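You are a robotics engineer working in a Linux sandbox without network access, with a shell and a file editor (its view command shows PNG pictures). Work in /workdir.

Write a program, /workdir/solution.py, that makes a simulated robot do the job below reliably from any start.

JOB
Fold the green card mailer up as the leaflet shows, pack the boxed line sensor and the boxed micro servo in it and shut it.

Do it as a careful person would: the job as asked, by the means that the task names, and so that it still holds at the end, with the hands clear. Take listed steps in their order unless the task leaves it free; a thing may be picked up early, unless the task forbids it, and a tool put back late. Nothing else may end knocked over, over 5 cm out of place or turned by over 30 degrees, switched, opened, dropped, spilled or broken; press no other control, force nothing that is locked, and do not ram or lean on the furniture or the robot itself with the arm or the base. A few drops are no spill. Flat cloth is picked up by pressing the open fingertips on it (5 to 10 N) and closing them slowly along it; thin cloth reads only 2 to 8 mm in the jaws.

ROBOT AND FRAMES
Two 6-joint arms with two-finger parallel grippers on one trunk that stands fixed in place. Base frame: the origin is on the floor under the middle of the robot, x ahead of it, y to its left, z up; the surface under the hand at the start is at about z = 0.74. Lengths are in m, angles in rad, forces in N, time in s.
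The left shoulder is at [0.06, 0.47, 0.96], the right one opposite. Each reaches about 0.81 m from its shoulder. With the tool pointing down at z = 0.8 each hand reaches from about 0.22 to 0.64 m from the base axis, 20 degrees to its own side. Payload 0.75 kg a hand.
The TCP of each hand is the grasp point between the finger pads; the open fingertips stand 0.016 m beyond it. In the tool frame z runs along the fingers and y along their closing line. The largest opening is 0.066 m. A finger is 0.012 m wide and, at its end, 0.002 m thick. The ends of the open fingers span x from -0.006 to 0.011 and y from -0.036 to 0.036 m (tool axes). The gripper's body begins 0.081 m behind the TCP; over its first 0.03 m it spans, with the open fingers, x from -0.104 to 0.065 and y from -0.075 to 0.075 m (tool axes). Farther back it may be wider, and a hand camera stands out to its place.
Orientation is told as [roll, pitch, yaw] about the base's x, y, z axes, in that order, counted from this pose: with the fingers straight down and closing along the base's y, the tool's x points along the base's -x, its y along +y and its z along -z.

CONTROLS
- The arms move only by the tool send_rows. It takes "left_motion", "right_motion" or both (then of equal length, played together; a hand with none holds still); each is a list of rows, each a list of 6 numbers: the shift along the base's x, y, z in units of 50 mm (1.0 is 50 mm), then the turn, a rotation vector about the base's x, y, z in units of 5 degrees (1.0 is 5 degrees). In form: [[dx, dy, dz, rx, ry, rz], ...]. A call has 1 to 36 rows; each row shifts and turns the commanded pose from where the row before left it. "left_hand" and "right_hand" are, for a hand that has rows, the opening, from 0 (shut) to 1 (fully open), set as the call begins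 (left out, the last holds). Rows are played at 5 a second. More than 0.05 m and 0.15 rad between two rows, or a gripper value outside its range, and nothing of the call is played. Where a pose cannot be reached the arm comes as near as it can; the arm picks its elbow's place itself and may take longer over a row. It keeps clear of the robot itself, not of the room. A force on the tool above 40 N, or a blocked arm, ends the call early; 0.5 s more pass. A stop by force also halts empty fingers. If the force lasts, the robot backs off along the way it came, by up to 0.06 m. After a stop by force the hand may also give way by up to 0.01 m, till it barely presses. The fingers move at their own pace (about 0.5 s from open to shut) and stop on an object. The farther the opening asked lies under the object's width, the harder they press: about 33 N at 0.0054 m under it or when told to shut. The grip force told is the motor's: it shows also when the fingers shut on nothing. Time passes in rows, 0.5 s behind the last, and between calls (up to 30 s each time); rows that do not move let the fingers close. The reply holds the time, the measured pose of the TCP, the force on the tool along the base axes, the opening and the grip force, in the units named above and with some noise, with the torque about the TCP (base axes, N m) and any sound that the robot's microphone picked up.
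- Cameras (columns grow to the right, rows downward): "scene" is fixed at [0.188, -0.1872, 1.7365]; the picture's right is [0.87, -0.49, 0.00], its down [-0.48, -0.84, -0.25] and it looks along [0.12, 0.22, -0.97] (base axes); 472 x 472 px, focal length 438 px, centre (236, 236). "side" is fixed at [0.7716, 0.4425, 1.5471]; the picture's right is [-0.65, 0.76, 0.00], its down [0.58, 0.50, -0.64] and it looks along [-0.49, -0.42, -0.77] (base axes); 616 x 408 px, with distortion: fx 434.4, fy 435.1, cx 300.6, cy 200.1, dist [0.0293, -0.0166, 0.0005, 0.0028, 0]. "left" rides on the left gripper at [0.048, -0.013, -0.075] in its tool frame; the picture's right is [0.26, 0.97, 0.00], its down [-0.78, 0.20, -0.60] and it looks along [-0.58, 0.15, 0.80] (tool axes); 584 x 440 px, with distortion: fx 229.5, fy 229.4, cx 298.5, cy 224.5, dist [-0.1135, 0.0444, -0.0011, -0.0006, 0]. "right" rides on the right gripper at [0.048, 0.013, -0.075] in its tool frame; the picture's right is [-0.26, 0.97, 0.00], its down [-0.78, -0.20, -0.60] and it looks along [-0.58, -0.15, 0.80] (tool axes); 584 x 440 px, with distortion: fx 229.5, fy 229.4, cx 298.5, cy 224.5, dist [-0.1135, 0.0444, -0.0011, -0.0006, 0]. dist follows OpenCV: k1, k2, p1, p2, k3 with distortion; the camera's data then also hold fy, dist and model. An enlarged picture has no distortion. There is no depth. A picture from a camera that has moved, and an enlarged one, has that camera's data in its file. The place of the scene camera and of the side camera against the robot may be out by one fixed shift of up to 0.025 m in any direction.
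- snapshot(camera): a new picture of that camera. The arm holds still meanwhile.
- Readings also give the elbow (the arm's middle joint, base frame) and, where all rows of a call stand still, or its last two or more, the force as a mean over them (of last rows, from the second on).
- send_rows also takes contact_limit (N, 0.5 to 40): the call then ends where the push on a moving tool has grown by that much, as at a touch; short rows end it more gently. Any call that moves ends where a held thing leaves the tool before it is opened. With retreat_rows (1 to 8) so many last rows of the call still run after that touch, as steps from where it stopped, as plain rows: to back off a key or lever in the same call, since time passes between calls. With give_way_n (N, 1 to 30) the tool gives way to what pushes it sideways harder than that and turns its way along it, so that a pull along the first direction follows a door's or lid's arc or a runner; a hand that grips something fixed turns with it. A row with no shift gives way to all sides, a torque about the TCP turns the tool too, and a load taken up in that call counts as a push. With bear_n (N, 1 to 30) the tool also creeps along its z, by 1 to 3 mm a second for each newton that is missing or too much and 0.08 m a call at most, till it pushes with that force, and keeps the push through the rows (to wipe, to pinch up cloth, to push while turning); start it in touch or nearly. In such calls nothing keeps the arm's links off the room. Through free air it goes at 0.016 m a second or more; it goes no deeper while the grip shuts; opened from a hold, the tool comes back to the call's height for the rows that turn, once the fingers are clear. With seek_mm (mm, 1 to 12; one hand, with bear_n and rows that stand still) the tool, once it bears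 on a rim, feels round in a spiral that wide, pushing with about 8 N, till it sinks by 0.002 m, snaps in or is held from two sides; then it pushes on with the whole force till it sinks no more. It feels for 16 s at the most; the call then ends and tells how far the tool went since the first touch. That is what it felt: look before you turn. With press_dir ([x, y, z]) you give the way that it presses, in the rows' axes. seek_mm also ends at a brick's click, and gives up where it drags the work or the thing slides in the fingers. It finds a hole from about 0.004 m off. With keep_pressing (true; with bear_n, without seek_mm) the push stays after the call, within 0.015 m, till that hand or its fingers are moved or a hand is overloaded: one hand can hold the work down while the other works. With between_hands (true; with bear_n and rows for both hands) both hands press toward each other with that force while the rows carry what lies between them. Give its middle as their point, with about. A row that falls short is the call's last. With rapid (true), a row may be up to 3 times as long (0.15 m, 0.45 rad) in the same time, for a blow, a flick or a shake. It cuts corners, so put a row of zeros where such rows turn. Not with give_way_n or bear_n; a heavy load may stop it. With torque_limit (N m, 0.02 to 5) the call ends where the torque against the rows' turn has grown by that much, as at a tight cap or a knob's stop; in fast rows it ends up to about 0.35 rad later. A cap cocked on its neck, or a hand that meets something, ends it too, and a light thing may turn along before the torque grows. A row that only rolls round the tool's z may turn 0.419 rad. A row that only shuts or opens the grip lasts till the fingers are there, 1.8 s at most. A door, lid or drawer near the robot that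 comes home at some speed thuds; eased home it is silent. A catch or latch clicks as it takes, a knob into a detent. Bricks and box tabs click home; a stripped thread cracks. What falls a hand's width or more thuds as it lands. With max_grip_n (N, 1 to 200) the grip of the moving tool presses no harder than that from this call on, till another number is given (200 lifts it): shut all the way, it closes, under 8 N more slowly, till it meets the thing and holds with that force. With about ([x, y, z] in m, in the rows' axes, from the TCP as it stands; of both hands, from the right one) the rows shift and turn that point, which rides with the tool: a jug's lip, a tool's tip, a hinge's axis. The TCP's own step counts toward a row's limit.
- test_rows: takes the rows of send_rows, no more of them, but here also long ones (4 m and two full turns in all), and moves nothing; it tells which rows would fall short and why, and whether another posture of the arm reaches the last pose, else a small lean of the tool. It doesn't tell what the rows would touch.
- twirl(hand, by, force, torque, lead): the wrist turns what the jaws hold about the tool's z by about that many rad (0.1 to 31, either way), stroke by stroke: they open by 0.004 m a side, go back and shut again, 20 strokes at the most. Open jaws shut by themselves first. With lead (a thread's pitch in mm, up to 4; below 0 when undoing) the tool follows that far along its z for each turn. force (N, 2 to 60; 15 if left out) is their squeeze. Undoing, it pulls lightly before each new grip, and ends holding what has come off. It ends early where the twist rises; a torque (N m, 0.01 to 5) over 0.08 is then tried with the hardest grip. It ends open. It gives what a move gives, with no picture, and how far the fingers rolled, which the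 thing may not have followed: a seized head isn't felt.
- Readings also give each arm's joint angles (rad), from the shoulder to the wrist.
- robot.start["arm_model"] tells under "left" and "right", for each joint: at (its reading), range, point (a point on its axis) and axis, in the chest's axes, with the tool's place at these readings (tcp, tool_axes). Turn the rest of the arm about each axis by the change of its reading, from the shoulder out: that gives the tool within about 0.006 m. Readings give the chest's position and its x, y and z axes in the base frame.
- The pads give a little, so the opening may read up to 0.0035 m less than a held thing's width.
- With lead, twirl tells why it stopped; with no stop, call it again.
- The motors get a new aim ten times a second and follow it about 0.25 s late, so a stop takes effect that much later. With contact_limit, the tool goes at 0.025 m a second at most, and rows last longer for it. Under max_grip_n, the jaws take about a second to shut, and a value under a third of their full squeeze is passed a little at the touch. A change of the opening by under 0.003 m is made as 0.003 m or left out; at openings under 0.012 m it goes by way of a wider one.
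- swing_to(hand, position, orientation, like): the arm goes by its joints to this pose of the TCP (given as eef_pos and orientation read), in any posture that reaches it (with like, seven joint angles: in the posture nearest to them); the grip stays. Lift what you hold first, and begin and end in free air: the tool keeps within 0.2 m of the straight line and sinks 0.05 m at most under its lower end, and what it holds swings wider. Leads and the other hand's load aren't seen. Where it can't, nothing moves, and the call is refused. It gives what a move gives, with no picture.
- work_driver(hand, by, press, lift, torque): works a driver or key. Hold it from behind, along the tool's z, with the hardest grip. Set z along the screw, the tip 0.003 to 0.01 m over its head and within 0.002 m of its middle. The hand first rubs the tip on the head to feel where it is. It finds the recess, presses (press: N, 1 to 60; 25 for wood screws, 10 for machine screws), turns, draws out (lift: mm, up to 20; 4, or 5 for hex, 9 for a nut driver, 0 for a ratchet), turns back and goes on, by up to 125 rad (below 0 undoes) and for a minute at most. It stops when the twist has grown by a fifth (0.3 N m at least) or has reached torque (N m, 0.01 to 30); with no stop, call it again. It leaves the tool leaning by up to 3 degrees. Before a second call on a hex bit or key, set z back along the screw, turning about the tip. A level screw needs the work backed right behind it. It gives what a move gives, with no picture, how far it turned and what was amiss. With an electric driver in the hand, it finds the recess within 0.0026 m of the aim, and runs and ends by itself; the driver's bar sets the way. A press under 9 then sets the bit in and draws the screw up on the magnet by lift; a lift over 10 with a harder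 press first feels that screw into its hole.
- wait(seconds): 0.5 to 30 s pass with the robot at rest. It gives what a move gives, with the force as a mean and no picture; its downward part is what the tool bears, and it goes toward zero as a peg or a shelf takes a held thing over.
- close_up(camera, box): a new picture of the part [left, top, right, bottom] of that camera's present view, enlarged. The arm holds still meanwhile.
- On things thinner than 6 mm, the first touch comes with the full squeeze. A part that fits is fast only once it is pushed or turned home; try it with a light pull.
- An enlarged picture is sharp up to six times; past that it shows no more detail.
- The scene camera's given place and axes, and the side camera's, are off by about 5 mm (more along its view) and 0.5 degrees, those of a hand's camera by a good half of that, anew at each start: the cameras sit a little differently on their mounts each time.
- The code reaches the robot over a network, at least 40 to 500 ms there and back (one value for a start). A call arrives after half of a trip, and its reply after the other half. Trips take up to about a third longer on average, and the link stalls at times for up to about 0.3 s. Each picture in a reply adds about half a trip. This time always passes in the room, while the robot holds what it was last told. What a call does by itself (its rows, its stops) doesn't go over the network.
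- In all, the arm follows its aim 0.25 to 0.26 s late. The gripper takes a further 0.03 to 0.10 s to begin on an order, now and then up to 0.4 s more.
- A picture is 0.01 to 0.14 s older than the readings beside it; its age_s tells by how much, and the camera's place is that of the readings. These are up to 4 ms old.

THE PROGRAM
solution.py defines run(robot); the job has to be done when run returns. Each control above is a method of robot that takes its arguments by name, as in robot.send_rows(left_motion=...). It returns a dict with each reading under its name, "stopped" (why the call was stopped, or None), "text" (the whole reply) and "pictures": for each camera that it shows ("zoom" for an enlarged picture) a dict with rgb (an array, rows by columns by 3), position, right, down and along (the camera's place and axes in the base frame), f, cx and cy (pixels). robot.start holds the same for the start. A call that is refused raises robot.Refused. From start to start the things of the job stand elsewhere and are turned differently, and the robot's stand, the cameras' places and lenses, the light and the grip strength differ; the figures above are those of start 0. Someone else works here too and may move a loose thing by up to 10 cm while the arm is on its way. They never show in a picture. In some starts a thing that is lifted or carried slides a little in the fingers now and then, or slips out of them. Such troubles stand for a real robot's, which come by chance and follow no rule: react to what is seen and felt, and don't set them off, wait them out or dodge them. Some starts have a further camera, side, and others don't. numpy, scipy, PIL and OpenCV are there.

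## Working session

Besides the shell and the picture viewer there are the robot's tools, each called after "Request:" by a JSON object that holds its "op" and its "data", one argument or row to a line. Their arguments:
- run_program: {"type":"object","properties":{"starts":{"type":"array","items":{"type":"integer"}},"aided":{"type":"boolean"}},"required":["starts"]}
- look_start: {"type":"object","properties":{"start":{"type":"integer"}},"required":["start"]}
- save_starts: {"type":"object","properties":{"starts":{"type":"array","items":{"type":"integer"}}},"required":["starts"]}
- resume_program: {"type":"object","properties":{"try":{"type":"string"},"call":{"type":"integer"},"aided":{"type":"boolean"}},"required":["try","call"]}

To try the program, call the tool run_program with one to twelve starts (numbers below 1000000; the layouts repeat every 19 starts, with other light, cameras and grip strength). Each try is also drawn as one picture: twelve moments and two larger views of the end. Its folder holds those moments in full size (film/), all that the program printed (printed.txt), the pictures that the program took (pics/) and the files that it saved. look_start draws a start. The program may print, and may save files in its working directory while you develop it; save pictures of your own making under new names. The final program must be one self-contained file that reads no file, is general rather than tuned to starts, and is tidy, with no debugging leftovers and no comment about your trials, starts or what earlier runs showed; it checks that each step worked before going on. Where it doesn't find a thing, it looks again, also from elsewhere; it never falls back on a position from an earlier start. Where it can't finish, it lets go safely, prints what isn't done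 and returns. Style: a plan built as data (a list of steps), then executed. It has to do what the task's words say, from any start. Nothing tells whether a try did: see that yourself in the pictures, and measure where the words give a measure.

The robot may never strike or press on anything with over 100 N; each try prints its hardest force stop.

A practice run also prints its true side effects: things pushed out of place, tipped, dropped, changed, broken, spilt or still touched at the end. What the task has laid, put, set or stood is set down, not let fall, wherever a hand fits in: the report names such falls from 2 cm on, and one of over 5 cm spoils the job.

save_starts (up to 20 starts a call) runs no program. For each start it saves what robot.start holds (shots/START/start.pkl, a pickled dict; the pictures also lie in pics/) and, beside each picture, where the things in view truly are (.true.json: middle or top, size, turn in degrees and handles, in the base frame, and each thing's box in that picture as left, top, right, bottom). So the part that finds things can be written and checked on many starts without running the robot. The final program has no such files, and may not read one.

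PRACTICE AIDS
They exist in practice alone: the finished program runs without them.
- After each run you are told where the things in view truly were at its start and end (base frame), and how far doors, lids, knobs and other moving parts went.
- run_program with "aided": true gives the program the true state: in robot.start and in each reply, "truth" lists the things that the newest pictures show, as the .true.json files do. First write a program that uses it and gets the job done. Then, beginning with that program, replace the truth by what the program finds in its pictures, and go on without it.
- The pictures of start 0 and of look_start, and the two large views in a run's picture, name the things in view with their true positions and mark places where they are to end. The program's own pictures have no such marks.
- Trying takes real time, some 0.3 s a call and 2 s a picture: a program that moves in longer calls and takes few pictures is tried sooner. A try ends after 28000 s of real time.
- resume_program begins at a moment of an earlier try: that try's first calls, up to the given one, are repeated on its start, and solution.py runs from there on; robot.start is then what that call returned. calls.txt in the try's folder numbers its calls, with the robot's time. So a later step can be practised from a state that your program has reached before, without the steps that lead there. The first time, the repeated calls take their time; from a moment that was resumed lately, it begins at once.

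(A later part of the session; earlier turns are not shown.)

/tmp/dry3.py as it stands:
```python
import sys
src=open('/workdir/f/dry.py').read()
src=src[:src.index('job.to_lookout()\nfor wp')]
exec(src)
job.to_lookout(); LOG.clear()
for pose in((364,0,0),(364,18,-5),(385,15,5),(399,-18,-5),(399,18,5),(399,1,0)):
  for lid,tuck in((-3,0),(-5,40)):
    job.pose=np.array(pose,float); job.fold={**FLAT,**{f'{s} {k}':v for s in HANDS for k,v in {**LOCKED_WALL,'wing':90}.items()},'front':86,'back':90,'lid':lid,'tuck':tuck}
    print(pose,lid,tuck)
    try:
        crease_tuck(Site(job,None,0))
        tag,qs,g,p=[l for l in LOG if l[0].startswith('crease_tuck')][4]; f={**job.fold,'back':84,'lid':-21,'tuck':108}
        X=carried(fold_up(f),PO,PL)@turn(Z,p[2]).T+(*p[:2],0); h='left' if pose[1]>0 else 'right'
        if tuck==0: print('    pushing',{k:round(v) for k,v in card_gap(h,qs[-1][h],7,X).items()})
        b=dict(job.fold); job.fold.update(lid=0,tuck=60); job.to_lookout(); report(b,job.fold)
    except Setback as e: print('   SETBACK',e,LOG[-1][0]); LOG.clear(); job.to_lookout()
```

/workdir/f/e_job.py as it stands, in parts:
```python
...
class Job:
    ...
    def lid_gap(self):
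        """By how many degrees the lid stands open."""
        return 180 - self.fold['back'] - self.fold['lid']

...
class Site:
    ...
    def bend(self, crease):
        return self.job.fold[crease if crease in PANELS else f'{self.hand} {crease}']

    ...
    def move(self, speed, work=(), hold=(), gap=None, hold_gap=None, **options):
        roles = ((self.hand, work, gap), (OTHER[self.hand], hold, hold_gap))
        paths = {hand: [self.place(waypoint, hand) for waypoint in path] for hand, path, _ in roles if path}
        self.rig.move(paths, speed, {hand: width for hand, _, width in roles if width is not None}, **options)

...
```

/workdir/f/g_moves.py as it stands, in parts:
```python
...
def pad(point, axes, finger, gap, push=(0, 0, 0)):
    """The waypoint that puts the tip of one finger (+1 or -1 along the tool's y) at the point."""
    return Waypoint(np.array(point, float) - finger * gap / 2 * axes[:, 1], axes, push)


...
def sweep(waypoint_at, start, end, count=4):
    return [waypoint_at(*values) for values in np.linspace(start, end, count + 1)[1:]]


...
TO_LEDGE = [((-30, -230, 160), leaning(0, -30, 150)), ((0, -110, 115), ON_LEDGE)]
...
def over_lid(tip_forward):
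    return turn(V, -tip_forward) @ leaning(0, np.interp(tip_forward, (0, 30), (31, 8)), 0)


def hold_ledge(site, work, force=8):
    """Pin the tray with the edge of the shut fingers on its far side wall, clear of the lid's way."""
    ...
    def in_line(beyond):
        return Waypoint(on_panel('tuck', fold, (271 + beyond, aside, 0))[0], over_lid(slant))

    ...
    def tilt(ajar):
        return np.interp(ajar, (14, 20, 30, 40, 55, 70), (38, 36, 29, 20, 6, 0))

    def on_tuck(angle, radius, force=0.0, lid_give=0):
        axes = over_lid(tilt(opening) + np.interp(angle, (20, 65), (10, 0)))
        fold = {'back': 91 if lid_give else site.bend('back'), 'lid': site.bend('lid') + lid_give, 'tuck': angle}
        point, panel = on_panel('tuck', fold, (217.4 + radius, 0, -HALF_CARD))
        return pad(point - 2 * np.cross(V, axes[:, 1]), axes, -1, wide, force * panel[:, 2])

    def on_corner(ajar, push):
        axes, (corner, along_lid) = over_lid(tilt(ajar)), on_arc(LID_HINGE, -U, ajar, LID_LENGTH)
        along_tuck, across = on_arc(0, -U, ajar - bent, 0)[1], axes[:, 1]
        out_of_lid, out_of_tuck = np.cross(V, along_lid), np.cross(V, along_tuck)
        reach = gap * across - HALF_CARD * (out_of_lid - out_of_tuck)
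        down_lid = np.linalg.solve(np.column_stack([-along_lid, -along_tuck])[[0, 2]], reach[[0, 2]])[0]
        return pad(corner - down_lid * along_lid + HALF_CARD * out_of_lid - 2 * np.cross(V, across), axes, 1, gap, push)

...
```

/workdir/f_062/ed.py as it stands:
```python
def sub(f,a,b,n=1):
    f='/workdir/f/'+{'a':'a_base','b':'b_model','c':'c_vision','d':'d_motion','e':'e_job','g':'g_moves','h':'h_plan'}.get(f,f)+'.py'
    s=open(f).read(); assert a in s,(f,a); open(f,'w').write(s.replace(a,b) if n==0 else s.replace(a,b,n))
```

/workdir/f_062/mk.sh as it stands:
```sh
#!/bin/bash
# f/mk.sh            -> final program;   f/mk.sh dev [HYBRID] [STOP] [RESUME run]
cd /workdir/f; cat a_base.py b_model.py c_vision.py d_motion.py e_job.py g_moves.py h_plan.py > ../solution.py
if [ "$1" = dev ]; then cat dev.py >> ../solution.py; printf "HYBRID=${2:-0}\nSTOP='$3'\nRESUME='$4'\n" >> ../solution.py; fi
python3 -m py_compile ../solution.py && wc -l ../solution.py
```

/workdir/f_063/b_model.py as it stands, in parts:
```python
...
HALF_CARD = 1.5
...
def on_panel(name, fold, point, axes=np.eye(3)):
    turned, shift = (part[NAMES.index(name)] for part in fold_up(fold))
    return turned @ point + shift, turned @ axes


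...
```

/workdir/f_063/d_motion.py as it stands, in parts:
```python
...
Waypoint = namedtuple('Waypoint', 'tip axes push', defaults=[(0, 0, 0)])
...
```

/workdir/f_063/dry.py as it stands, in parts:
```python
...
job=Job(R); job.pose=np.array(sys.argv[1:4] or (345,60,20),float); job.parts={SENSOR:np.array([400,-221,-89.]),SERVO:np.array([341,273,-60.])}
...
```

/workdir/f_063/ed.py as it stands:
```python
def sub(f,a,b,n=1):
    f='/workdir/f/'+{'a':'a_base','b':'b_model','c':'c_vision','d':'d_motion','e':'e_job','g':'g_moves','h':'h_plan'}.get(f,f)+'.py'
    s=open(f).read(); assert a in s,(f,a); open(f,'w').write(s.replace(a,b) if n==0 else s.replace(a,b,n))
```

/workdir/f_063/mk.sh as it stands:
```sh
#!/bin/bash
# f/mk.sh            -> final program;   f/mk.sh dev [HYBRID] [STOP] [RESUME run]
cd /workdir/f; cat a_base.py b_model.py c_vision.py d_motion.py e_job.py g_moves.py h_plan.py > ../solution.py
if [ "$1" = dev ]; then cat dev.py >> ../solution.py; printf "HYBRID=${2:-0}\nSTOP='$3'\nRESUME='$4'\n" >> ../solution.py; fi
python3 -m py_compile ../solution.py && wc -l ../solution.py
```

```bash
cd /workdir/f; cat > /tmp/e1.py <<'EOF'
from ed import sub
sub('g','''    gap, wide, bent, opening = 40, 62, 116, min(site.job.lid_gap(), 90)
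''','''    gap, wide, bent, start = 40, 62, 116, site.bend('tuck')
''')
sub('g','''    def on_tuck(angle, radius, force=0.0, lid_give=0):
        axes = over_lid(tilt(opening) + np.interp(angle, (20, 65), (10, 0)))
        fold = {'back': 91 if lid_give else site.bend('back'), 'lid': site.bend('lid') + lid_give, 'tuck': angle}
        point, panel = on_panel('tuck', fold, (217.4 + radius, 0, -HALF_CARD))
        return pad(point - 2 * np.cross(V, axes[:, 1]), axes, -1, wide, force * panel[:, 2])
''','''    def on_tuck(angle, radius):
        """One fingertip on the flap. As it pushes, the back wall takes up its play and the lid gives a little."""
        axes, push = over_lid(np.interp(angle, (20, 65), (10, 0))), np.clip((angle - start) / 25, 0, 1)
        fold = {'back': site.bend('back') * (1 - push) + 91 * push, 'tuck': angle,
                'lid': site.bend('lid') + push * np.interp(start, (40, 60), (9, 6))}
        point, panel = on_panel('tuck', fold, (217.4 + radius, 0, -HALF_CARD))
        return pad(point - 2 * np.cross(V, axes[:, 1]), axes, -1, wide, 2 * push * panel[:, 2])
''')
sub('g','''    hold_ledge(site, [on_tuck(10, 50)])
    site.move(50, [on_tuck(38, 43), on_tuck(68, 42, 1.5, 6), on_tuck(88, 41, 2, 7), on_tuck(104, 40, 2, 6)], rest=1)
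    corner = on_corner(opening - 5, -2 * Z)
''','''    hold_ledge(site, [on_tuck(start - 30, 50)])
    site.move(50, [on_tuck(start - 10, 43), on_tuck(start, 43)] + sweep(on_tuck, (start, 43), (104, 40)), rest=1)
    corner = on_corner(min(site.job.lid_gap(), 90) - 5, -2 * Z)
''')
sub('g','''    swing = [on_corner(ajar, (np.interp(ajar, (30, 70), (0.5, -1)), 0, -3))
             for ajar in (70, 55, 40, 30, 20, 14) if ajar < max(opening - 8, 15)]
''','''    swing = [on_corner(ajar, (np.interp(ajar, (30, 70), (0.5, -1)), 0, -3)) for ajar in (70, 55, 40, 30, 20, 14)]
''')
EOF
PYTHONPATH=. python3 /tmp/e1.py; cd ..; python3 /tmp/dbg.py 349 2 1 2>&1 | tail -12; python3 f/margins.py tuck lid 2>&1 | tail -16; f/mk.sh dev 0 '' ''
```

```text
    set_front_wall:153 lrail-lid=7
    grip:323 lfinger-front=5
    set_wing:417 lrail-left wing=8
sim time 988
sim time 988
== crease the tuck flap 26
 x 365  0.06plate490  0.06plate490 |  0.06plate490  0.06plate490 |  0.06plate490  0.06plate490
 x 380  0.08plate492  0.08plate490 |  0.08plate492  0.08plate490 |  0.08plate492 -1.00reach485
 x 395  0.10plate490  0.10plate490 |  0.10plate490 -0.07J3   485 |  0.07J3   485 -1.00reach485
 x 410  0.12plate492  0.01J3   485 |  0.12plate492 -1.00reach485 | -1.00reach485 -1.00reach485
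== shut the lid 25
 x 365  0.11plate538  0.11plate538 |  0.11plate538  0.11plate538 |  0.11plate538  0.11plate538
 x 380  0.19plate538  0.18plate538 |  0.19plate538  0.18plate538 |  0.19plate538  0.17J6   544
 x 395  0.26plate538  0.24J6   544 |  0.26plate538  0.22J6   544 |  0.26plate538  0.21J6   544
 x 410  0.34plate538  0.28J6   544 |  0.34plate538  0.26J6   544 |  0.30J3   446  0.04J3   446
1967 ../solution.py
```

```bash
cd /workdir/f; cat > /tmp/e1.py <<'EOF'
from ed import sub
sub('g','''    def in_line(beyond):
        return Waypoint(on_panel('tuck', fold, (271 + beyond, aside, 0))[0], over_lid(slant))
''','''    def in_line(beyond, v):
        return Waypoint(on_panel('tuck', fold, (271 + beyond, v, 0))[0], over_lid(slant))
''')
sub('g','''in_line(40)], TO_LEDGE, 60, 0)
    hold_ledge(site, [in_line(14)], 11)''','''in_line(36, 15)], TO_LEDGE, 60, 0)
    hold_ledge(site, [in_line(14, 0)], 11)''')
EOF
PYTHONPATH=. python3 /tmp/e1.py; cd ..; python3 f/margins.py tuck 2>&1 | tail -5; python3 /tmp/dry3.py | grep -v pushing | grep -B1 "  "; f/mk.sh dev 0 '' ''
```

```text
== crease the tuck flap 27
 x 365  0.06plate490  0.06plate490 |  0.06plate490  0.06plate490 |  0.06plate490  0.06plate490
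 x 380  0.08plate492  0.08plate490 |  0.08plate492  0.08plate490 |  0.08plate492  0.08plate490
 x 395  0.10plate490  0.10plate490 |  0.10plate490  0.10plate490 |  0.10plate490  0.10plate490
 x 410  0.12plate492  0.12plate490 |  0.12plate492  0.12plate490 |  0.12plate492 -1.00reach485
1967 ../solution.py
```

Request:
{"op": "run_program", "data": {
  "starts": [102,110,112,113,114,115,116,117,118,119,120,122],
  "aided": true
}}

```text
start 102: the program ran to its end; ended at 1020 s after 434 calls; force stops 0; side effects: none; picture: runs/072_start102/film.png
truly, at the start (base frame, m): green card mailer middle [0.355, 0.01, 0.741], turned -90.0 degrees; boxed line sensor middle [0.456, -0.285, 0.748], turned -122.0 degrees; green card mailer inside top [0.359, 0.01, 0.743], turned -90.0 degrees; boxed micro servo middle [0.414, 0.328, 0.748], turned -103.0 degrees; green card mailer right inner wall middle [0.355, -0.178, 0.741], turned to 0.0 degrees (shut 90.0, open 0.0); green card mailer right wall top middle [0.355, -0.145, 0.741], turned to 0.0 degrees (shut 90.0, open 0.0); green card mailer right outer wall middle [0.355, -0.113, 0.741], turned to -0.0 degrees (shut 90.0, open 0.0); green card mailer right back ear middle [0.438, -0.103, 0.741], turned to 0.0 degrees (shut 90.0, open 0.0); green card mailer left inner wall middle [0.355, 0.199, 0.741], turned to 0.0 degrees (shut 90.0, open 0.0); green card mailer right front ear middle [0.273, -0.103, 0.741], turned to -0.0 degrees (shut 90.0, open 0.0); green card mailer left wall top middle [0.355, 0.166, 0.741], turned to 0.0 degrees (shut 90.0, open 0.0); green card mailer left outer wall middle [0.355, 0.133, 0.741], turned to -0.0 degrees (shut 90.0, open 0.0); green card mailer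 left back ear middle [0.437, 0.124, 0.741], turned to 0.0 degrees (shut 90.0, open 0.0); green card mailer right lid wing middle [0.521, -0.093, 0.741], turned to 0.0 degrees (shut 90.0, open 0.0); green card mailer back wall middle [0.439, 0.01, 0.741], turned to -0.0 degrees (shut 90.0, open 0.0); green card mailer left front ear middle [0.273, 0.124, 0.741], turned to -0.0 degrees (shut 90.0, open 0.0)
truly, at the end (base frame, m): green card mailer middle [0.378, -0.005, 0.741], turned -91.0 degrees; boxed line sensor middle [0.376, -0.04, 0.751], turned -2.0 degrees; green card mailer inside top [0.382, -0.005, 0.743], turned -91.0 degrees; boxed micro servo middle [0.38, 0.036, 0.751], turned 178.0 degrees; green card mailer right wall top middle [0.376, -0.095, 0.801], turned to 81.2 degrees (shut 90.0, open 0.0); green card mailer left wall top middle [0.379, 0.085, 0.801], turned to 81.1 degrees (shut 90.0, open 0.0); green card mailer right outer wall middle [0.376, -0.098, 0.771], turned to 89.6 degrees (shut 90.0, open 0.0); green card mailer right front ear middle [0.344, -0.094, 0.771], turned to 89.5 degrees (shut 90.0, open 0.0); green card mailer right inner wall middle [0.376, -0.091, 0.773], turned to 98.1 degrees (shut 90.0, open 0.0); green card mailer right lid wing middle [0.377, -0.087, 0.777], turned to 90.3 degrees (shut 90.0, open 0.0); green card mailer right back ear middle [0.406, -0.095, 0.769], turned to 89.5 degrees (shut 90.0, open 0.0); green card mailer left outer wall middle [0.379, 0.089, 0.771], turned to 89.6 degrees (shut 90.0, open 0.0); green card mailer left front ear middle [0.347, 0.086, 0.771], turned to 89.7 degrees (shut 90.0, open 0.0); green card mailer left inner wall middle [0.379, 0.082, 0.773], turned to 98.1 degrees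 (shut 90.0, open 0.0); green card mailer left lid wing middle [0.379, 0.077, 0.777], turned to 89.8 degrees (shut 90.0, open 0.0); green card mailer left back ear middle [0.408, 0.085, 0.769], turned to 89.5 degrees (shut 90.0, open 0.0)
truly, parts that move: green card mailer right inner wall turns from 90 (shut) to 0 (open) degrees: 0 at the start, 0 to 109.4 on the way, 98.1 at the end; green card mailer right wall top turns from 90 (shut) to 0 (open) degrees: 0 at the start, -1.1 to 98.2 on the way, 81.2 at the end; green card mailer right outer wall turns from 90 (shut) to 0 (open) degrees: -0 at the start, -0.4 to 91.1 on the way, 89.6 at the end; green card mailer right back ear turns from 90 (shut) to 0 (open) degrees: 0 at the start, -61.2 to 151.5 on the way, 89.5 at the end; green card mailer left inner wall turns from 90 (shut) to 0 (open) degrees: 0 at the start, 0 to 109.5 on the way, 98.1 at the end; green card mailer right front ear turns from 90 (shut) to 0 (open) degrees: -0 at the start, -70.4 to 160 on the way, 89.5 at the end; green card mailer left wall top turns from 90 (shut) to 0 (open) degrees: 0 at the start, -0.1 to 97.9 on the way, 81.1 at the end; green card mailer left outer wall turns from 90 (shut) to 0 (open) degrees: -0 at the start, -0 to 90.9 on the way, 89.6 at the end
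The mailer is folded, packed and shut.
t 1017.7 {'square the mailer up': 3}

start 110: the program ran to its end; ended at 861 s after 423 calls; force stops 0; side effects: none; picture: runs/072_start110/film.png
truly, at the start (base frame, m): green card mailer middle [0.357, -0.054, 0.741], turned -120.0 degrees; boxed line sensor middle [0.397, -0.279, 0.748], turned -62.0 degrees; green card mailer inside top [0.36, -0.056, 0.743], turned -120.0 degrees; boxed micro servo middle [0.465, 0.324, 0.748], turned -69.0 degrees; green card mailer right back ear middle [0.37, -0.194, 0.741], turned to 0.0 degrees (shut 90.0, open 0.0); green card mailer left inner wall middle [0.452, 0.108, 0.741], turned to 0.0 degrees (shut 90.0, open 0.0); green card mailer left front ear middle [0.343, 0.085, 0.741], turned to -0.0 degrees (shut 90.0, open 0.0); green card mailer left wall top middle [0.436, 0.08, 0.741], turned to 0.0 degrees (shut 90.0, open 0.0); green card mailer right outer wall middle [0.294, -0.16, 0.741], turned to -0.0 degrees (shut 90.0, open 0.0); green card mailer right lid wing middle [0.447, -0.228, 0.741], turned to 0.0 degrees (shut 90.0, open 0.0); green card mailer left outer wall middle [0.419, 0.052, 0.741], turned to -0.0 degrees (shut 90.0, open 0.0); green card mailer right wall top middle [0.277, -0.189, 0.741], turned to 0.0 degrees (shut 90.0, open 0.0); green card mailer back wall middle [0.429, -0.097, 0.741], turned to -0.0 degrees (shut 90.0, open 0.0); green card mailer right inner wall middle [0.261, -0.216, 0.741], turned to 0.0 degrees (shut 90.0, open 0.0); green card mailer lid middle [0.499, -0.138, 0.741], turned to -0.0 degrees (shut 90.0, open 0.0); green card mailer right front ear middle [0.228, -0.11, 0.741], turned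 to -0.0 degrees (shut 90.0, open 0.0)
truly, at the end (base frame, m): green card mailer middle [0.393, -0.006, 0.741], turned -88.0 degrees; boxed line sensor middle [0.396, -0.04, 0.751], turned 1.0 degrees; green card mailer inside top [0.397, -0.006, 0.743], turned -88.0 degrees; boxed micro servo middle [0.398, 0.031, 0.751], turned -178.0 degrees; green card mailer right wall top middle [0.396, -0.096, 0.801], turned to 80.4 degrees (shut 90.0, open 0.0); green card mailer left wall top middle [0.39, 0.084, 0.801], turned to 85.5 degrees (shut 90.0, open 0.0); green card mailer right front ear middle [0.363, -0.098, 0.772], turned to 89.4 degrees (shut 90.0, open 0.0); green card mailer right outer wall middle [0.396, -0.1, 0.771], turned to 89.6 degrees (shut 90.0, open 0.0); green card mailer right inner wall middle [0.396, -0.093, 0.773], turned to 98.8 degrees (shut 90.0, open 0.0); green card mailer left front ear middle [0.357, 0.082, 0.772], turned to 89.8 degrees (shut 90.0, open 0.0); green card mailer right lid wing middle [0.396, -0.087, 0.777], turned to 94.3 degrees (shut 90.0, open 0.0); green card mailer left outer wall middle [0.39, 0.087, 0.771], turned to 89.5 degrees (shut 90.0, open 0.0); green card mailer left inner wall middle [0.39, 0.08, 0.772], turned to 93.8 degrees (shut 90.0, open 0.0); green card mailer left lid wing middle [0.391, 0.075, 0.777], turned to 90.4 degrees (shut 90.0, open 0.0); green card mailer right back ear middle [0.425, -0.095, 0.769], turned to 89.5 degrees (shut 90.0, open 0.0); green card mailer left back ear middle [0.419, 0.085, 0.769], turned to 89.5 degrees (shut 90.0, open 0.0)
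truly, parts that move: green card mailer right back ear turns from 90 (shut) to 0 (open) degrees: 0 at the start, -61.8 to 153.8 on the way, 89.5 at the end; green card mailer left inner wall turns from 90 (shut) to 0 (open) degrees: 0 at the start, 0 to 109.9 on the way, 93.8 at the end; green card mailer left front ear turns from 90 (shut) to 0 (open) degrees: -0 at the start, -58.1 to 158.4 on the way, 89.8 at the end; green card mailer left wall top turns from 90 (shut) to 0 (open) degrees: 0 at the start, -0.2 to 91.8 on the way, 85.5 at the end; green card mailer right outer wall turns from 90 (shut) to 0 (open) degrees: -0 at the start, -0.3 to 92.2 on the way, 89.6 at the end; green card mailer right lid wing turns from 90 (shut) to 0 (open) degrees: 0 at the start, 0 to 161 on the way, 94.3 at the end; green card mailer left outer wall turns from 90 (shut) to 0 (open) degrees: -0 at the start, -0 to 92.1 on the way, 89.5 at the end; green card mailer right wall top turns from 90 (shut) to 0 (open) degrees: 0 at the start, -0.9 to 94.1 on the way, 80.4 at the end
The mailer is folded, packed and shut.
t 860.7 {'square the mailer up': 3}

start 112: the program ran to its end; ended at 876 s after 433 calls; force stops 0; side effects: none; picture: runs/072_start112/film.png
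truly, at the start (base frame, m): green card mailer middle [0.357, 0.042, 0.741], turned -119.0 degrees; boxed line sensor middle [0.459, -0.289, 0.748], turned -67.0 degrees; green card mailer inside top [0.361, 0.04, 0.743], turned -119.0 degrees; boxed micro servo middle [0.404, 0.387, 0.748], turned -97.0 degrees; green card mailer right back ear middle [0.375, -0.097, 0.741], turned to 0.0 degrees (shut 90.0, open 0.0); green card mailer right outer wall middle [0.298, -0.066, 0.741], turned to -0.0 degrees (shut 90.0, open 0.0); green card mailer right wall top middle [0.282, -0.095, 0.741], turned to 0.0 degrees (shut 90.0, open 0.0); green card mailer right inner wall middle [0.267, -0.123, 0.741], turned to 0.0 degrees (shut 90.0, open 0.0); green card mailer right lid wing middle [0.453, -0.129, 0.741], turned to 0.0 degrees (shut 90.0, open 0.0); green card mailer back wall middle [0.431, 0.002, 0.741], turned to -0.0 degrees (shut 90.0, open 0.0); green card mailer right front ear middle [0.231, -0.018, 0.741], turned to -0.0 degrees (shut 90.0, open 0.0); green card mailer left front ear middle [0.34, 0.181, 0.741], turned to -0.0 degrees (shut 90.0, open 0.0); green card mailer lid middle [0.502, -0.038, 0.741], turned to -0.0 degrees (shut 90.0, open 0.0); green card mailer front wall middle [0.284, 0.082, 0.741], turned to 0.0 degrees (shut 90.0, open 0.0); green card mailer left outer wall middle [0.416, 0.15, 0.741], turned to -0.0 degrees (shut 90.0, open 0.0); green card mailer left wall top middle [0.432, 0.179, 0.741], turned to 0.0 degrees (shut 90.0, open 0.0)
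truly, at the end (base frame, m): green card mailer middle [0.399, -0.013, 0.741], turned -92.0 degrees; boxed line sensor middle [0.401, -0.046, 0.751], turned 2.0 degrees; green card mailer inside top [0.403, -0.013, 0.743], turned -92.0 degrees; boxed micro servo middle [0.405, 0.024, 0.751], turned 174.0 degrees; green card mailer right wall top middle [0.396, -0.103, 0.801], turned to 82.1 degrees (shut 90.0, open 0.0); green card mailer right front ear middle [0.364, -0.101, 0.771], turned to 89.4 degrees (shut 90.0, open 0.0); green card mailer right outer wall middle [0.396, -0.106, 0.771], turned to 89.6 degrees (shut 90.0, open 0.0); green card mailer left wall top middle [0.402, 0.078, 0.801], turned to 82.6 degrees (shut 90.0, open 0.0); green card mailer right inner wall middle [0.396, -0.099, 0.772], turned to 97.2 degrees (shut 90.0, open 0.0); green card mailer right lid wing middle [0.397, -0.092, 0.777], turned to 96.2 degrees (shut 90.0, open 0.0); green card mailer right back ear middle [0.425, -0.104, 0.769], turned to 89.5 degrees (shut 90.0, open 0.0); green card mailer left front ear middle [0.37, 0.079, 0.771], turned to 89.7 degrees (shut 90.0, open 0.0); green card mailer left outer wall middle [0.402, 0.081, 0.771], turned to 89.6 degrees (shut 90.0, open 0.0); green card mailer left inner wall middle [0.402, 0.074, 0.772], turned to 96.7 degrees (shut 90.0, open 0.0); green card mailer left lid wing middle [0.403, 0.069, 0.777], turned to 92.2 degrees (shut 90.0, open 0.0); green card mailer left back ear middle [0.432, 0.076, 0.769], turned to 89.5 degrees (shut 90.0, open 0.0)
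truly, parts that move: green card mailer right back ear turns from 90 (shut) to 0 (open) degrees: 0 at the start, -65.2 to 155.9 on the way, 89.5 at the end; green card mailer right outer wall turns from 90 (shut) to 0 (open) degrees: -0 at the start, -0.3 to 90.6 on the way, 89.6 at the end; green card mailer right wall top turns from 90 (shut) to 0 (open) degrees: 0 at the start, -1.1 to 98.9 on the way, 82.1 at the end; green card mailer right inner wall turns from 90 (shut) to 0 (open) degrees: 0 at the start, 0 to 109.1 on the way, 97.2 at the end; green card mailer right lid wing turns from 90 (shut) to 0 (open) degrees: 0 at the start, 0 to 165 on the way, 96.2 at the end; green card mailer back wall turns from 90 (shut) to 0 (open) degrees: -0 at the start, -0.1 to 158.3 on the way, 91.3 at the end; green card mailer right front ear turns from 90 (shut) to 0 (open) degrees: -0 at the start, -53.3 to 153.9 on the way, 89.4 at the end; green card mailer left front ear turns from 90 (shut) to 0 (open) degrees: -0 at the start, -53.3 to 153 on the way, 89.7 at the end
The mailer is folded, packed and shut.
t 876.0 {'square the mailer up': 2, 'straighten the front wall': 2}

start 113: the program ran to its end; ended at 1049 s after 430 calls; force stops 0; side effects: none; picture: runs/072_start113/film.png
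truly, at the start (base frame, m): green card mailer middle [0.335, -0.023, 0.741], turned -109.0 degrees; boxed line sensor middle [0.439, -0.288, 0.748], turned -99.0 degrees; green card mailer inside top [0.339, -0.024, 0.743], turned -109.0 degrees; boxed micro servo middle [0.456, 0.344, 0.748], turned -112.0 degrees; green card mailer left front ear middle [0.293, 0.111, 0.741], turned to -0.0 degrees (shut 90.0, open 0.0); green card mailer left outer wall middle [0.374, 0.094, 0.741], turned to -0.0 degrees (shut 90.0, open 0.0); green card mailer left wall top middle [0.385, 0.125, 0.741], turned to 0.0 degrees (shut 90.0, open 0.0); green card mailer left inner wall middle [0.395, 0.156, 0.741], turned to 0.0 degrees (shut 90.0, open 0.0); green card mailer right outer wall middle [0.296, -0.139, 0.741], turned to -0.0 degrees (shut 90.0, open 0.0); green card mailer right back ear middle [0.377, -0.157, 0.741], turned to 0.0 degrees (shut 90.0, open 0.0); green card mailer right wall top middle [0.285, -0.17, 0.741], turned to 0.0 degrees (shut 90.0, open 0.0); green card mailer front wall middle [0.256, 0.004, 0.741], turned to 0.0 degrees (shut 90.0, open 0.0); green card mailer left back ear middle [0.449, 0.059, 0.741], turned to 0.0 degrees (shut 90.0, open 0.0); green card mailer right inner wall middle [0.275, -0.201, 0.741], turned to 0.0 degrees (shut 90.0, open 0.0); green card mailer right front ear middle [0.221, -0.104, 0.741], turned to -0.0 degrees (shut 90.0, open 0.0); green card mailer back wall middle [0.414, -0.049, 0.741], turned to -0.0 degrees (shut 90.0, open 0.0)
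truly, at the end (base frame, m): green card mailer middle [0.385, 0.009, 0.741], turned -90.0 degrees; boxed line sensor middle [0.385, -0.024, 0.751], turned 1.0 degrees; green card mailer inside top [0.389, 0.009, 0.743], turned -90.0 degrees; boxed micro servo middle [0.391, 0.048, 0.751], turned -179.0 degrees; green card mailer left wall top middle [0.385, 0.099, 0.8], turned to 92.4 degrees (shut 90.0, open 0.0); green card mailer right wall top middle [0.385, -0.081, 0.801], turned to 80.6 degrees (shut 90.0, open 0.0); green card mailer left front ear middle [0.353, 0.099, 0.771], turned to 89.4 degrees (shut 90.0, open 0.0); green card mailer left outer wall middle [0.385, 0.103, 0.771], turned to 89.5 degrees (shut 90.0, open 0.0); green card mailer right front ear middle [0.353, -0.081, 0.771], turned to 89.8 degrees (shut 90.0, open 0.0); green card mailer left inner wall middle [0.385, 0.096, 0.771], turned to 86.9 degrees (shut 90.0, open 0.0); green card mailer right outer wall middle [0.385, -0.084, 0.771], turned to 89.6 degrees (shut 90.0, open 0.0); green card mailer left lid wing middle [0.386, 0.09, 0.777], turned to 93.3 degrees (shut 90.0, open 0.0); green card mailer right inner wall middle [0.385, -0.077, 0.773], turned to 98.6 degrees (shut 90.0, open 0.0); green card mailer left back ear middle [0.415, 0.099, 0.769], turned to 89.5 degrees (shut 90.0, open 0.0); green card mailer right lid wing middle [0.385, -0.072, 0.777], turned to 92.6 degrees (shut 90.0, open 0.0); green card mailer right back ear middle [0.414, -0.081, 0.769], turned to 89.5 degrees (shut 90.0, open 0.0)
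truly, parts that move: green card mailer left front ear turns from 90 (shut) to 0 (open) degrees: -0 at the start, -67.3 to 153.8 on the way, 89.4 at the end; green card mailer left outer wall turns from 90 (shut) to 0 (open) degrees: -0 at the start, -0 to 90.6 on the way, 89.5 at the end; green card mailer left wall top turns from 90 (shut) to 0 (open) degrees: 0 at the start, -0.1 to 99.1 on the way, 92.4 at the end; green card mailer left inner wall turns from 90 (shut) to 0 (open) degrees: 0 at the start, -0.2 to 109.4 on the way, 86.9 at the end; green card mailer right outer wall turns from 90 (shut) to 0 (open) degrees: -0 at the start, -1 to 90.6 on the way, 89.6 at the end; green card mailer right back ear turns from 90 (shut) to 0 (open) degrees: 0 at the start, -64.1 to 151.1 on the way, 89.5 at the end; green card mailer right wall top turns from 90 (shut) to 0 (open) degrees: 0 at the start, -0.9 to 98.7 on the way, 80.6 at the end; green card mailer front wall turns from 90 (shut) to 0 (open) degrees: 0 at the start, 0 to 159.5 on the way, 86.6 at the end
The mailer is folded, packed and shut.
t 1047.0 {'square the mailer up': 3}

start 114: the program ran to its end; ended at 883 s after 416 calls; force stops 0; side effects: none; picture: runs/072_start114/film.png
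truly, at the start (base frame, m): green card mailer middle [0.332, -0.052, 0.741], turned -90.0 degrees; boxed line sensor middle [0.369, -0.335, 0.748], turned -106.0 degrees; green card mailer inside top [0.336, -0.052, 0.743], turned -90.0 degrees; boxed micro servo middle [0.408, 0.312, 0.748], turned -118.0 degrees; green card mailer right wall top middle [0.333, -0.208, 0.741], turned to 0.0 degrees (shut 90.0, open 0.0); green card mailer right inner wall middle [0.333, -0.24, 0.741], turned to 0.0 degrees (shut 90.0, open 0.0); green card mailer right outer wall middle [0.332, -0.175, 0.741], turned to -0.0 degrees (shut 90.0, open 0.0); green card mailer right back ear middle [0.415, -0.165, 0.741], turned to 0.0 degrees (shut 90.0, open 0.0); green card mailer left wall top middle [0.332, 0.104, 0.741], turned to 0.0 degrees (shut 90.0, open 0.0); green card mailer left outer wall middle [0.332, 0.071, 0.741], turned to -0.0 degrees (shut 90.0, open 0.0); green card mailer left inner wall middle [0.332, 0.136, 0.741], turned to 0.0 degrees (shut 90.0, open 0.0); green card mailer right front ear middle [0.25, -0.166, 0.741], turned to -0.0 degrees (shut 90.0, open 0.0); green card mailer left back ear middle [0.414, 0.062, 0.741], turned to 0.0 degrees (shut 90.0, open 0.0); green card mailer left front ear middle [0.25, 0.062, 0.741], turned to -0.0 degrees (shut 90.0, open 0.0); green card mailer right lid wing middle [0.498, -0.155, 0.741], turned to 0.0 degrees (shut 90.0, open 0.0); green card mailer back wall middle [0.416, -0.052, 0.741], turned to -0.0 degrees (shut 90.0, open 0.0)
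truly, at the end (base frame, m): green card mailer middle [0.395, 0.008, 0.741], turned -92.0 degrees; boxed line sensor middle [0.392, -0.024, 0.751], turned -1.0 degrees; green card mailer inside top [0.399, 0.008, 0.743], turned -92.0 degrees; boxed micro servo middle [0.403, 0.046, 0.751], turned 179.0 degrees; green card mailer left wall top middle [0.398, 0.099, 0.801], turned to 82.2 degrees (shut 90.0, open 0.0); green card mailer right wall top middle [0.393, -0.082, 0.801], turned to 87.6 degrees (shut 90.0, open 0.0); green card mailer left front ear middle [0.365, 0.099, 0.771], turned to 89.4 degrees (shut 90.0, open 0.0); green card mailer left outer wall middle [0.398, 0.102, 0.771], turned to 89.6 degrees (shut 90.0, open 0.0); green card mailer left inner wall middle [0.397, 0.095, 0.772], turned to 97.0 degrees (shut 90.0, open 0.0); green card mailer right front ear middle [0.361, -0.081, 0.771], turned to 89.6 degrees (shut 90.0, open 0.0); green card mailer left lid wing middle [0.398, 0.09, 0.777], turned to 91.3 degrees (shut 90.0, open 0.0); green card mailer right outer wall middle [0.393, -0.085, 0.771], turned to 89.5 degrees (shut 90.0, open 0.0); green card mailer right inner wall middle [0.393, -0.078, 0.772], turned to 91.7 degrees (shut 90.0, open 0.0); green card mailer right lid wing middle [0.394, -0.073, 0.777], turned to 91.6 degrees (shut 90.0, open 0.0); green card mailer left back ear middle [0.427, 0.098, 0.769], turned to 89.5 degrees (shut 90.0, open 0.0); green card mailer right back ear middle [0.422, -0.082, 0.769], turned to 89.5 degrees (shut 90.0, open 0.0)
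truly, parts that move: green card mailer right wall top turns from 90 (shut) to 0 (open) degrees: 0 at the start, -0.9 to 99.2 on the way, 87.6 at the end; green card mailer right inner wall turns from 90 (shut) to 0 (open) degrees: 0 at the start, 0 to 109.6 on the way, 91.7 at the end; green card mailer right outer wall turns from 90 (shut) to 0 (open) degrees: -0 at the start, -0.6 to 90.6 on the way, 89.5 at the end; green card mailer right back ear turns from 90 (shut) to 0 (open) degrees: 0 at the start, -53.6 to 150.8 on the way, 89.5 at the end; green card mailer left wall top turns from 90 (shut) to 0 (open) degrees: 0 at the start, -0.2 to 98.8 on the way, 82.2 at the end; green card mailer left outer wall turns from 90 (shut) to 0 (open) degrees: -0 at the start, -0 to 90.5 on the way, 89.6 at the end; green card mailer left inner wall turns from 90 (shut) to 0 (open) degrees: 0 at the start, 0 to 110.9 on the way, 97 at the end; green card mailer right front ear turns from 90 (shut) to 0 (open) degrees: -0 at the start, -56.4 to 152.6 on the way, 89.6 at the end
The mailer is folded, packed and shut.
t 882.6 {'square the mailer up': 2, 'raise a wing': 2}

start 115: the program ran to its end; ended at 808 s after 403 calls; force stops 0; side effects: none; picture: runs/072_start115/film.png
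truly, at the start (base frame, m): green card mailer middle [0.312, -0.067, 0.741], turned -59.0 degrees; boxed line sensor middle [0.358, -0.329, 0.748], turned -87.0 degrees; green card mailer inside top [0.316, -0.065, 0.743], turned -59.0 degrees; boxed micro servo middle [0.404, 0.285, 0.748], turned -67.0 degrees; green card mailer right inner wall middle [0.408, -0.229, 0.741], turned to 0.0 degrees (shut 90.0, open 0.0); green card mailer right wall top middle [0.391, -0.201, 0.741], turned to 0.0 degrees (shut 90.0, open 0.0); green card mailer right outer wall middle [0.375, -0.173, 0.741], turned to -0.0 degrees (shut 90.0, open 0.0); green card mailer right front ear middle [0.299, -0.206, 0.741], turned to -0.0 degrees (shut 90.0, open 0.0); green card mailer left outer wall middle [0.249, 0.039, 0.741], turned to -0.0 degrees (shut 90.0, open 0.0); green card mailer left back ear middle [0.325, 0.073, 0.741], turned to 0.0 degrees (shut 90.0, open 0.0); green card mailer left wall top middle [0.233, 0.067, 0.741], turned to 0.0 degrees (shut 90.0, open 0.0); green card mailer right back ear middle [0.441, -0.123, 0.741], turned to 0.0 degrees (shut 90.0, open 0.0); green card mailer left inner wall middle [0.216, 0.095, 0.741], turned to 0.0 degrees (shut 90.0, open 0.0); green card mailer left front ear middle [0.184, -0.011, 0.741], turned to -0.0 degrees (shut 90.0, open 0.0); green card mailer back wall middle [0.384, -0.024, 0.741], turned to -0.0 degrees (shut 90.0, open 0.0); green card mailer left lid wing middle [0.402, 0.107, 0.741], turned to 0.0 degrees (shut 90.0, open 0.0)
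truly, at the end (base frame, m): green card mailer middle [0.39, 0.008, 0.741], turned -91.0 degrees; boxed line sensor middle [0.392, -0.026, 0.751], turned 1.0 degrees; green card mailer inside top [0.394, 0.008, 0.743], turned -91.0 degrees; boxed micro servo middle [0.393, 0.047, 0.751], turned -179.0 degrees; green card mailer left wall top middle [0.391, 0.098, 0.801], turned to 80.3 degrees (shut 90.0, open 0.0); green card mailer right wall top middle [0.388, -0.082, 0.801], turned to 82.1 degrees (shut 90.0, open 0.0); green card mailer left front ear middle [0.359, 0.099, 0.771], turned to 89.5 degrees (shut 90.0, open 0.0); green card mailer left outer wall middle [0.391, 0.101, 0.771], turned to 89.6 degrees (shut 90.0, open 0.0); green card mailer left inner wall middle [0.391, 0.094, 0.773], turned to 98.9 degrees (shut 90.0, open 0.0); green card mailer left lid wing middle [0.392, 0.089, 0.777], turned to 91.8 degrees (shut 90.0, open 0.0); green card mailer right front ear middle [0.356, -0.082, 0.771], turned to 89.5 degrees (shut 90.0, open 0.0); green card mailer right outer wall middle [0.388, -0.086, 0.771], turned to 89.6 degrees (shut 90.0, open 0.0); green card mailer left back ear middle [0.421, 0.098, 0.769], turned to 89.5 degrees (shut 90.0, open 0.0); green card mailer right inner wall middle [0.389, -0.078, 0.772], turned to 97.1 degrees (shut 90.0, open 0.0); green card mailer right lid wing middle [0.389, -0.073, 0.777], turned to 92.4 degrees (shut 90.0, open 0.0); green card mailer right back ear middle [0.418, -0.083, 0.769], turned to 89.5 degrees (shut 90.0, open 0.0)
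truly, parts that move: green card mailer right inner wall turns from 90 (shut) to 0 (open) degrees: 0 at the start, 0 to 109.9 on the way, 97.1 at the end; green card mailer right wall top turns from 90 (shut) to 0 (open) degrees: 0 at the start, -0.8 to 97.6 on the way, 82.1 at the end; green card mailer right outer wall turns from 90 (shut) to 0 (open) degrees: -0 at the start, -2.9 to 91.7 on the way, 89.6 at the end; green card mailer right front ear turns from 90 (shut) to 0 (open) degrees: -0 at the start, -46.9 to 151.7 on the way, 89.5 at the end; green card mailer left outer wall turns from 90 (shut) to 0 (open) degrees: -0 at the start, -0 to 91.6 on the way, 89.6 at the end; green card mailer left back ear turns from 90 (shut) to 0 (open) degrees: 0 at the start, -60.8 to 151.5 on the way, 89.5 at the end; green card mailer left wall top turns from 90 (shut) to 0 (open) degrees: 0 at the start, -0.1 to 94.2 on the way, 80.3 at the end; green card mailer right back ear turns from 90 (shut) to 0 (open) degrees: 0 at the start, -61.9 to 152.1 on the way, 89.5 at the end
The mailer is folded, packed and shut.
t 808.1 {'square the mailer up': 2}

start 116: the program ran to its end; ended at 831 s after 418 calls; force stops 0; side effects: none; picture: runs/072_start116/film.png
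truly, at the start (base frame, m): green card mailer middle [0.302, 0.018, 0.741], turned -121.0 degrees; boxed line sensor middle [0.352, -0.291, 0.748], turned -59.0 degrees; green card mailer inside top [0.306, 0.016, 0.743], turned -121.0 degrees; boxed micro servo middle [0.338, 0.313, 0.748], turned -102.0 degrees; green card mailer left outer wall middle [0.365, 0.124, 0.741], turned to -0.0 degrees (shut 90.0, open 0.0); green card mailer left front ear middle [0.29, 0.158, 0.741], turned to -0.0 degrees (shut 90.0, open 0.0); green card mailer left wall top middle [0.382, 0.152, 0.741], turned to 0.0 degrees (shut 90.0, open 0.0); green card mailer left inner wall middle [0.398, 0.18, 0.741], turned to 0.0 degrees (shut 90.0, open 0.0); green card mailer left back ear middle [0.431, 0.074, 0.741], turned to 0.0 degrees (shut 90.0, open 0.0); green card mailer front wall middle [0.231, 0.06, 0.741], turned to 0.0 degrees (shut 90.0, open 0.0); green card mailer back wall middle [0.374, -0.025, 0.741], turned to -0.0 degrees (shut 90.0, open 0.0); green card mailer right outer wall middle [0.24, -0.088, 0.741], turned to -0.0 degrees (shut 90.0, open 0.0); green card mailer right back ear middle [0.315, -0.122, 0.741], turned to 0.0 degrees (shut 90.0, open 0.0); green card mailer right wall top middle [0.223, -0.116, 0.741], turned to 0.0 degrees (shut 90.0, open 0.0); green card mailer right inner wall middle [0.206, -0.144, 0.741], turned to 0.0 degrees (shut 90.0, open 0.0); green card mailer right front ear middle [0.174, -0.038, 0.741], turned to -0.0 degrees (shut 90.0, open 0.0)
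truly, at the end (base frame, m): green card mailer middle [0.383, -0.003, 0.741], turned -89.0 degrees; boxed line sensor middle [0.384, -0.036, 0.751], turned 0.0 degrees; green card mailer inside top [0.387, -0.003, 0.743], turned -89.0 degrees; boxed micro servo middle [0.387, 0.036, 0.751], turned -180.0 degrees; green card mailer left wall top middle [0.382, 0.087, 0.801], turned to 82.1 degrees (shut 90.0, open 0.0); green card mailer right wall top middle [0.385, -0.093, 0.8], turned to 92.9 degrees (shut 90.0, open 0.0); green card mailer left outer wall middle [0.382, 0.09, 0.771], turned to 89.6 degrees (shut 90.0, open 0.0); green card mailer left front ear middle [0.35, 0.086, 0.771], turned to 89.5 degrees (shut 90.0, open 0.0); green card mailer right front ear middle [0.353, -0.094, 0.771], turned to 89.5 degrees (shut 90.0, open 0.0); green card mailer right outer wall middle [0.385, -0.097, 0.771], turned to 89.5 degrees (shut 90.0, open 0.0); green card mailer left inner wall middle [0.382, 0.083, 0.772], turned to 97.2 degrees (shut 90.0, open 0.0); green card mailer left lid wing middle [0.383, 0.078, 0.777], turned to 93.3 degrees (shut 90.0, open 0.0); green card mailer right inner wall middle [0.384, -0.09, 0.771], turned to 86.4 degrees (shut 90.0, open 0.0); green card mailer right lid wing middle [0.385, -0.084, 0.777], turned to 93.6 degrees (shut 90.0, open 0.0); green card mailer left back ear middle [0.411, 0.087, 0.769], turned to 89.5 degrees (shut 90.0, open 0.0); green card mailer right back ear middle [0.414, -0.093, 0.769], turned to 89.5 degrees (shut 90.0, open 0.0)
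truly, parts that move: green card mailer left outer wall turns from 90 (shut) to 0 (open) degrees: -0 at the start, -0 to 90.5 on the way, 89.6 at the end; green card mailer left front ear turns from 90 (shut) to 0 (open) degrees: -0 at the start, -55.9 to 153.8 on the way, 89.5 at the end; green card mailer left wall top turns from 90 (shut) to 0 (open) degrees: 0 at the start, -0.2 to 99.2 on the way, 82.1 at the end; green card mailer left inner wall turns from 90 (shut) to 0 (open) degrees: 0 at the start, 0 to 108.5 on the way, 97.2 at the end; green card mailer left back ear turns from 90 (shut) to 0 (open) degrees: 0 at the start, -59.3 to 151.8 on the way, 89.5 at the end; green card mailer front wall turns from 90 (shut) to 0 (open) degrees: 0 at the start, 0 to 156 on the way, 86.6 at the end; green card mailer back wall turns from 90 (shut) to 0 (open) degrees: -0 at the start, -0.1 to 157 on the way, 91.3 at the end; green card mailer right outer wall turns from 90 (shut) to 0 (open) degrees: -0 at the start, -0.4 to 90.5 on the way, 89.5 at the end
The mailer is folded, packed and shut.
t 830.4 {'square the mailer up': 3}

start 117: the program ran to its end; ended at 840 s after 422 calls; force stops 0; side effects: none; picture: runs/072_start117/film.png
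truly, at the start (base frame, m): green card mailer middle [0.367, 0.048, 0.741], turned -109.0 degrees; boxed line sensor middle [0.418, -0.215, 0.748], turned -63.0 degrees; green card mailer inside top [0.371, 0.046, 0.743], turned -109.0 degrees; boxed micro servo middle [0.398, 0.408, 0.748], turned -97.0 degrees; green card mailer right outer wall middle [0.327, -0.068, 0.741], turned to -0.0 degrees (shut 90.0, open 0.0); green card mailer right wall top middle [0.316, -0.099, 0.741], turned to 0.0 degrees (shut 90.0, open 0.0); green card mailer right back ear middle [0.407, -0.087, 0.741], turned to 0.0 degrees (shut 90.0, open 0.0); green card mailer right inner wall middle [0.305, -0.13, 0.741], turned to 0.0 degrees (shut 90.0, open 0.0); green card mailer right front ear middle [0.252, -0.033, 0.741], turned to -0.0 degrees (shut 90.0, open 0.0); green card mailer back wall middle [0.446, 0.02, 0.741], turned to -0.0 degrees (shut 90.0, open 0.0); green card mailer right lid wing middle [0.49, -0.105, 0.741], turned to 0.0 degrees (shut 90.0, open 0.0); green card mailer front wall middle [0.289, 0.075, 0.741], turned to 0.0 degrees (shut 90.0, open 0.0); green card mailer lid middle [0.523, -0.007, 0.741], turned to -0.0 degrees (shut 90.0, open 0.0); green card mailer left front ear middle [0.327, 0.182, 0.741], turned to -0.0 degrees (shut 90.0, open 0.0); green card mailer left outer wall middle [0.408, 0.164, 0.741], turned to -0.0 degrees (shut 90.0, open 0.0); green card mailer left back ear middle [0.482, 0.128, 0.741], turned to 0.0 degrees (shut 90.0, open 0.0)
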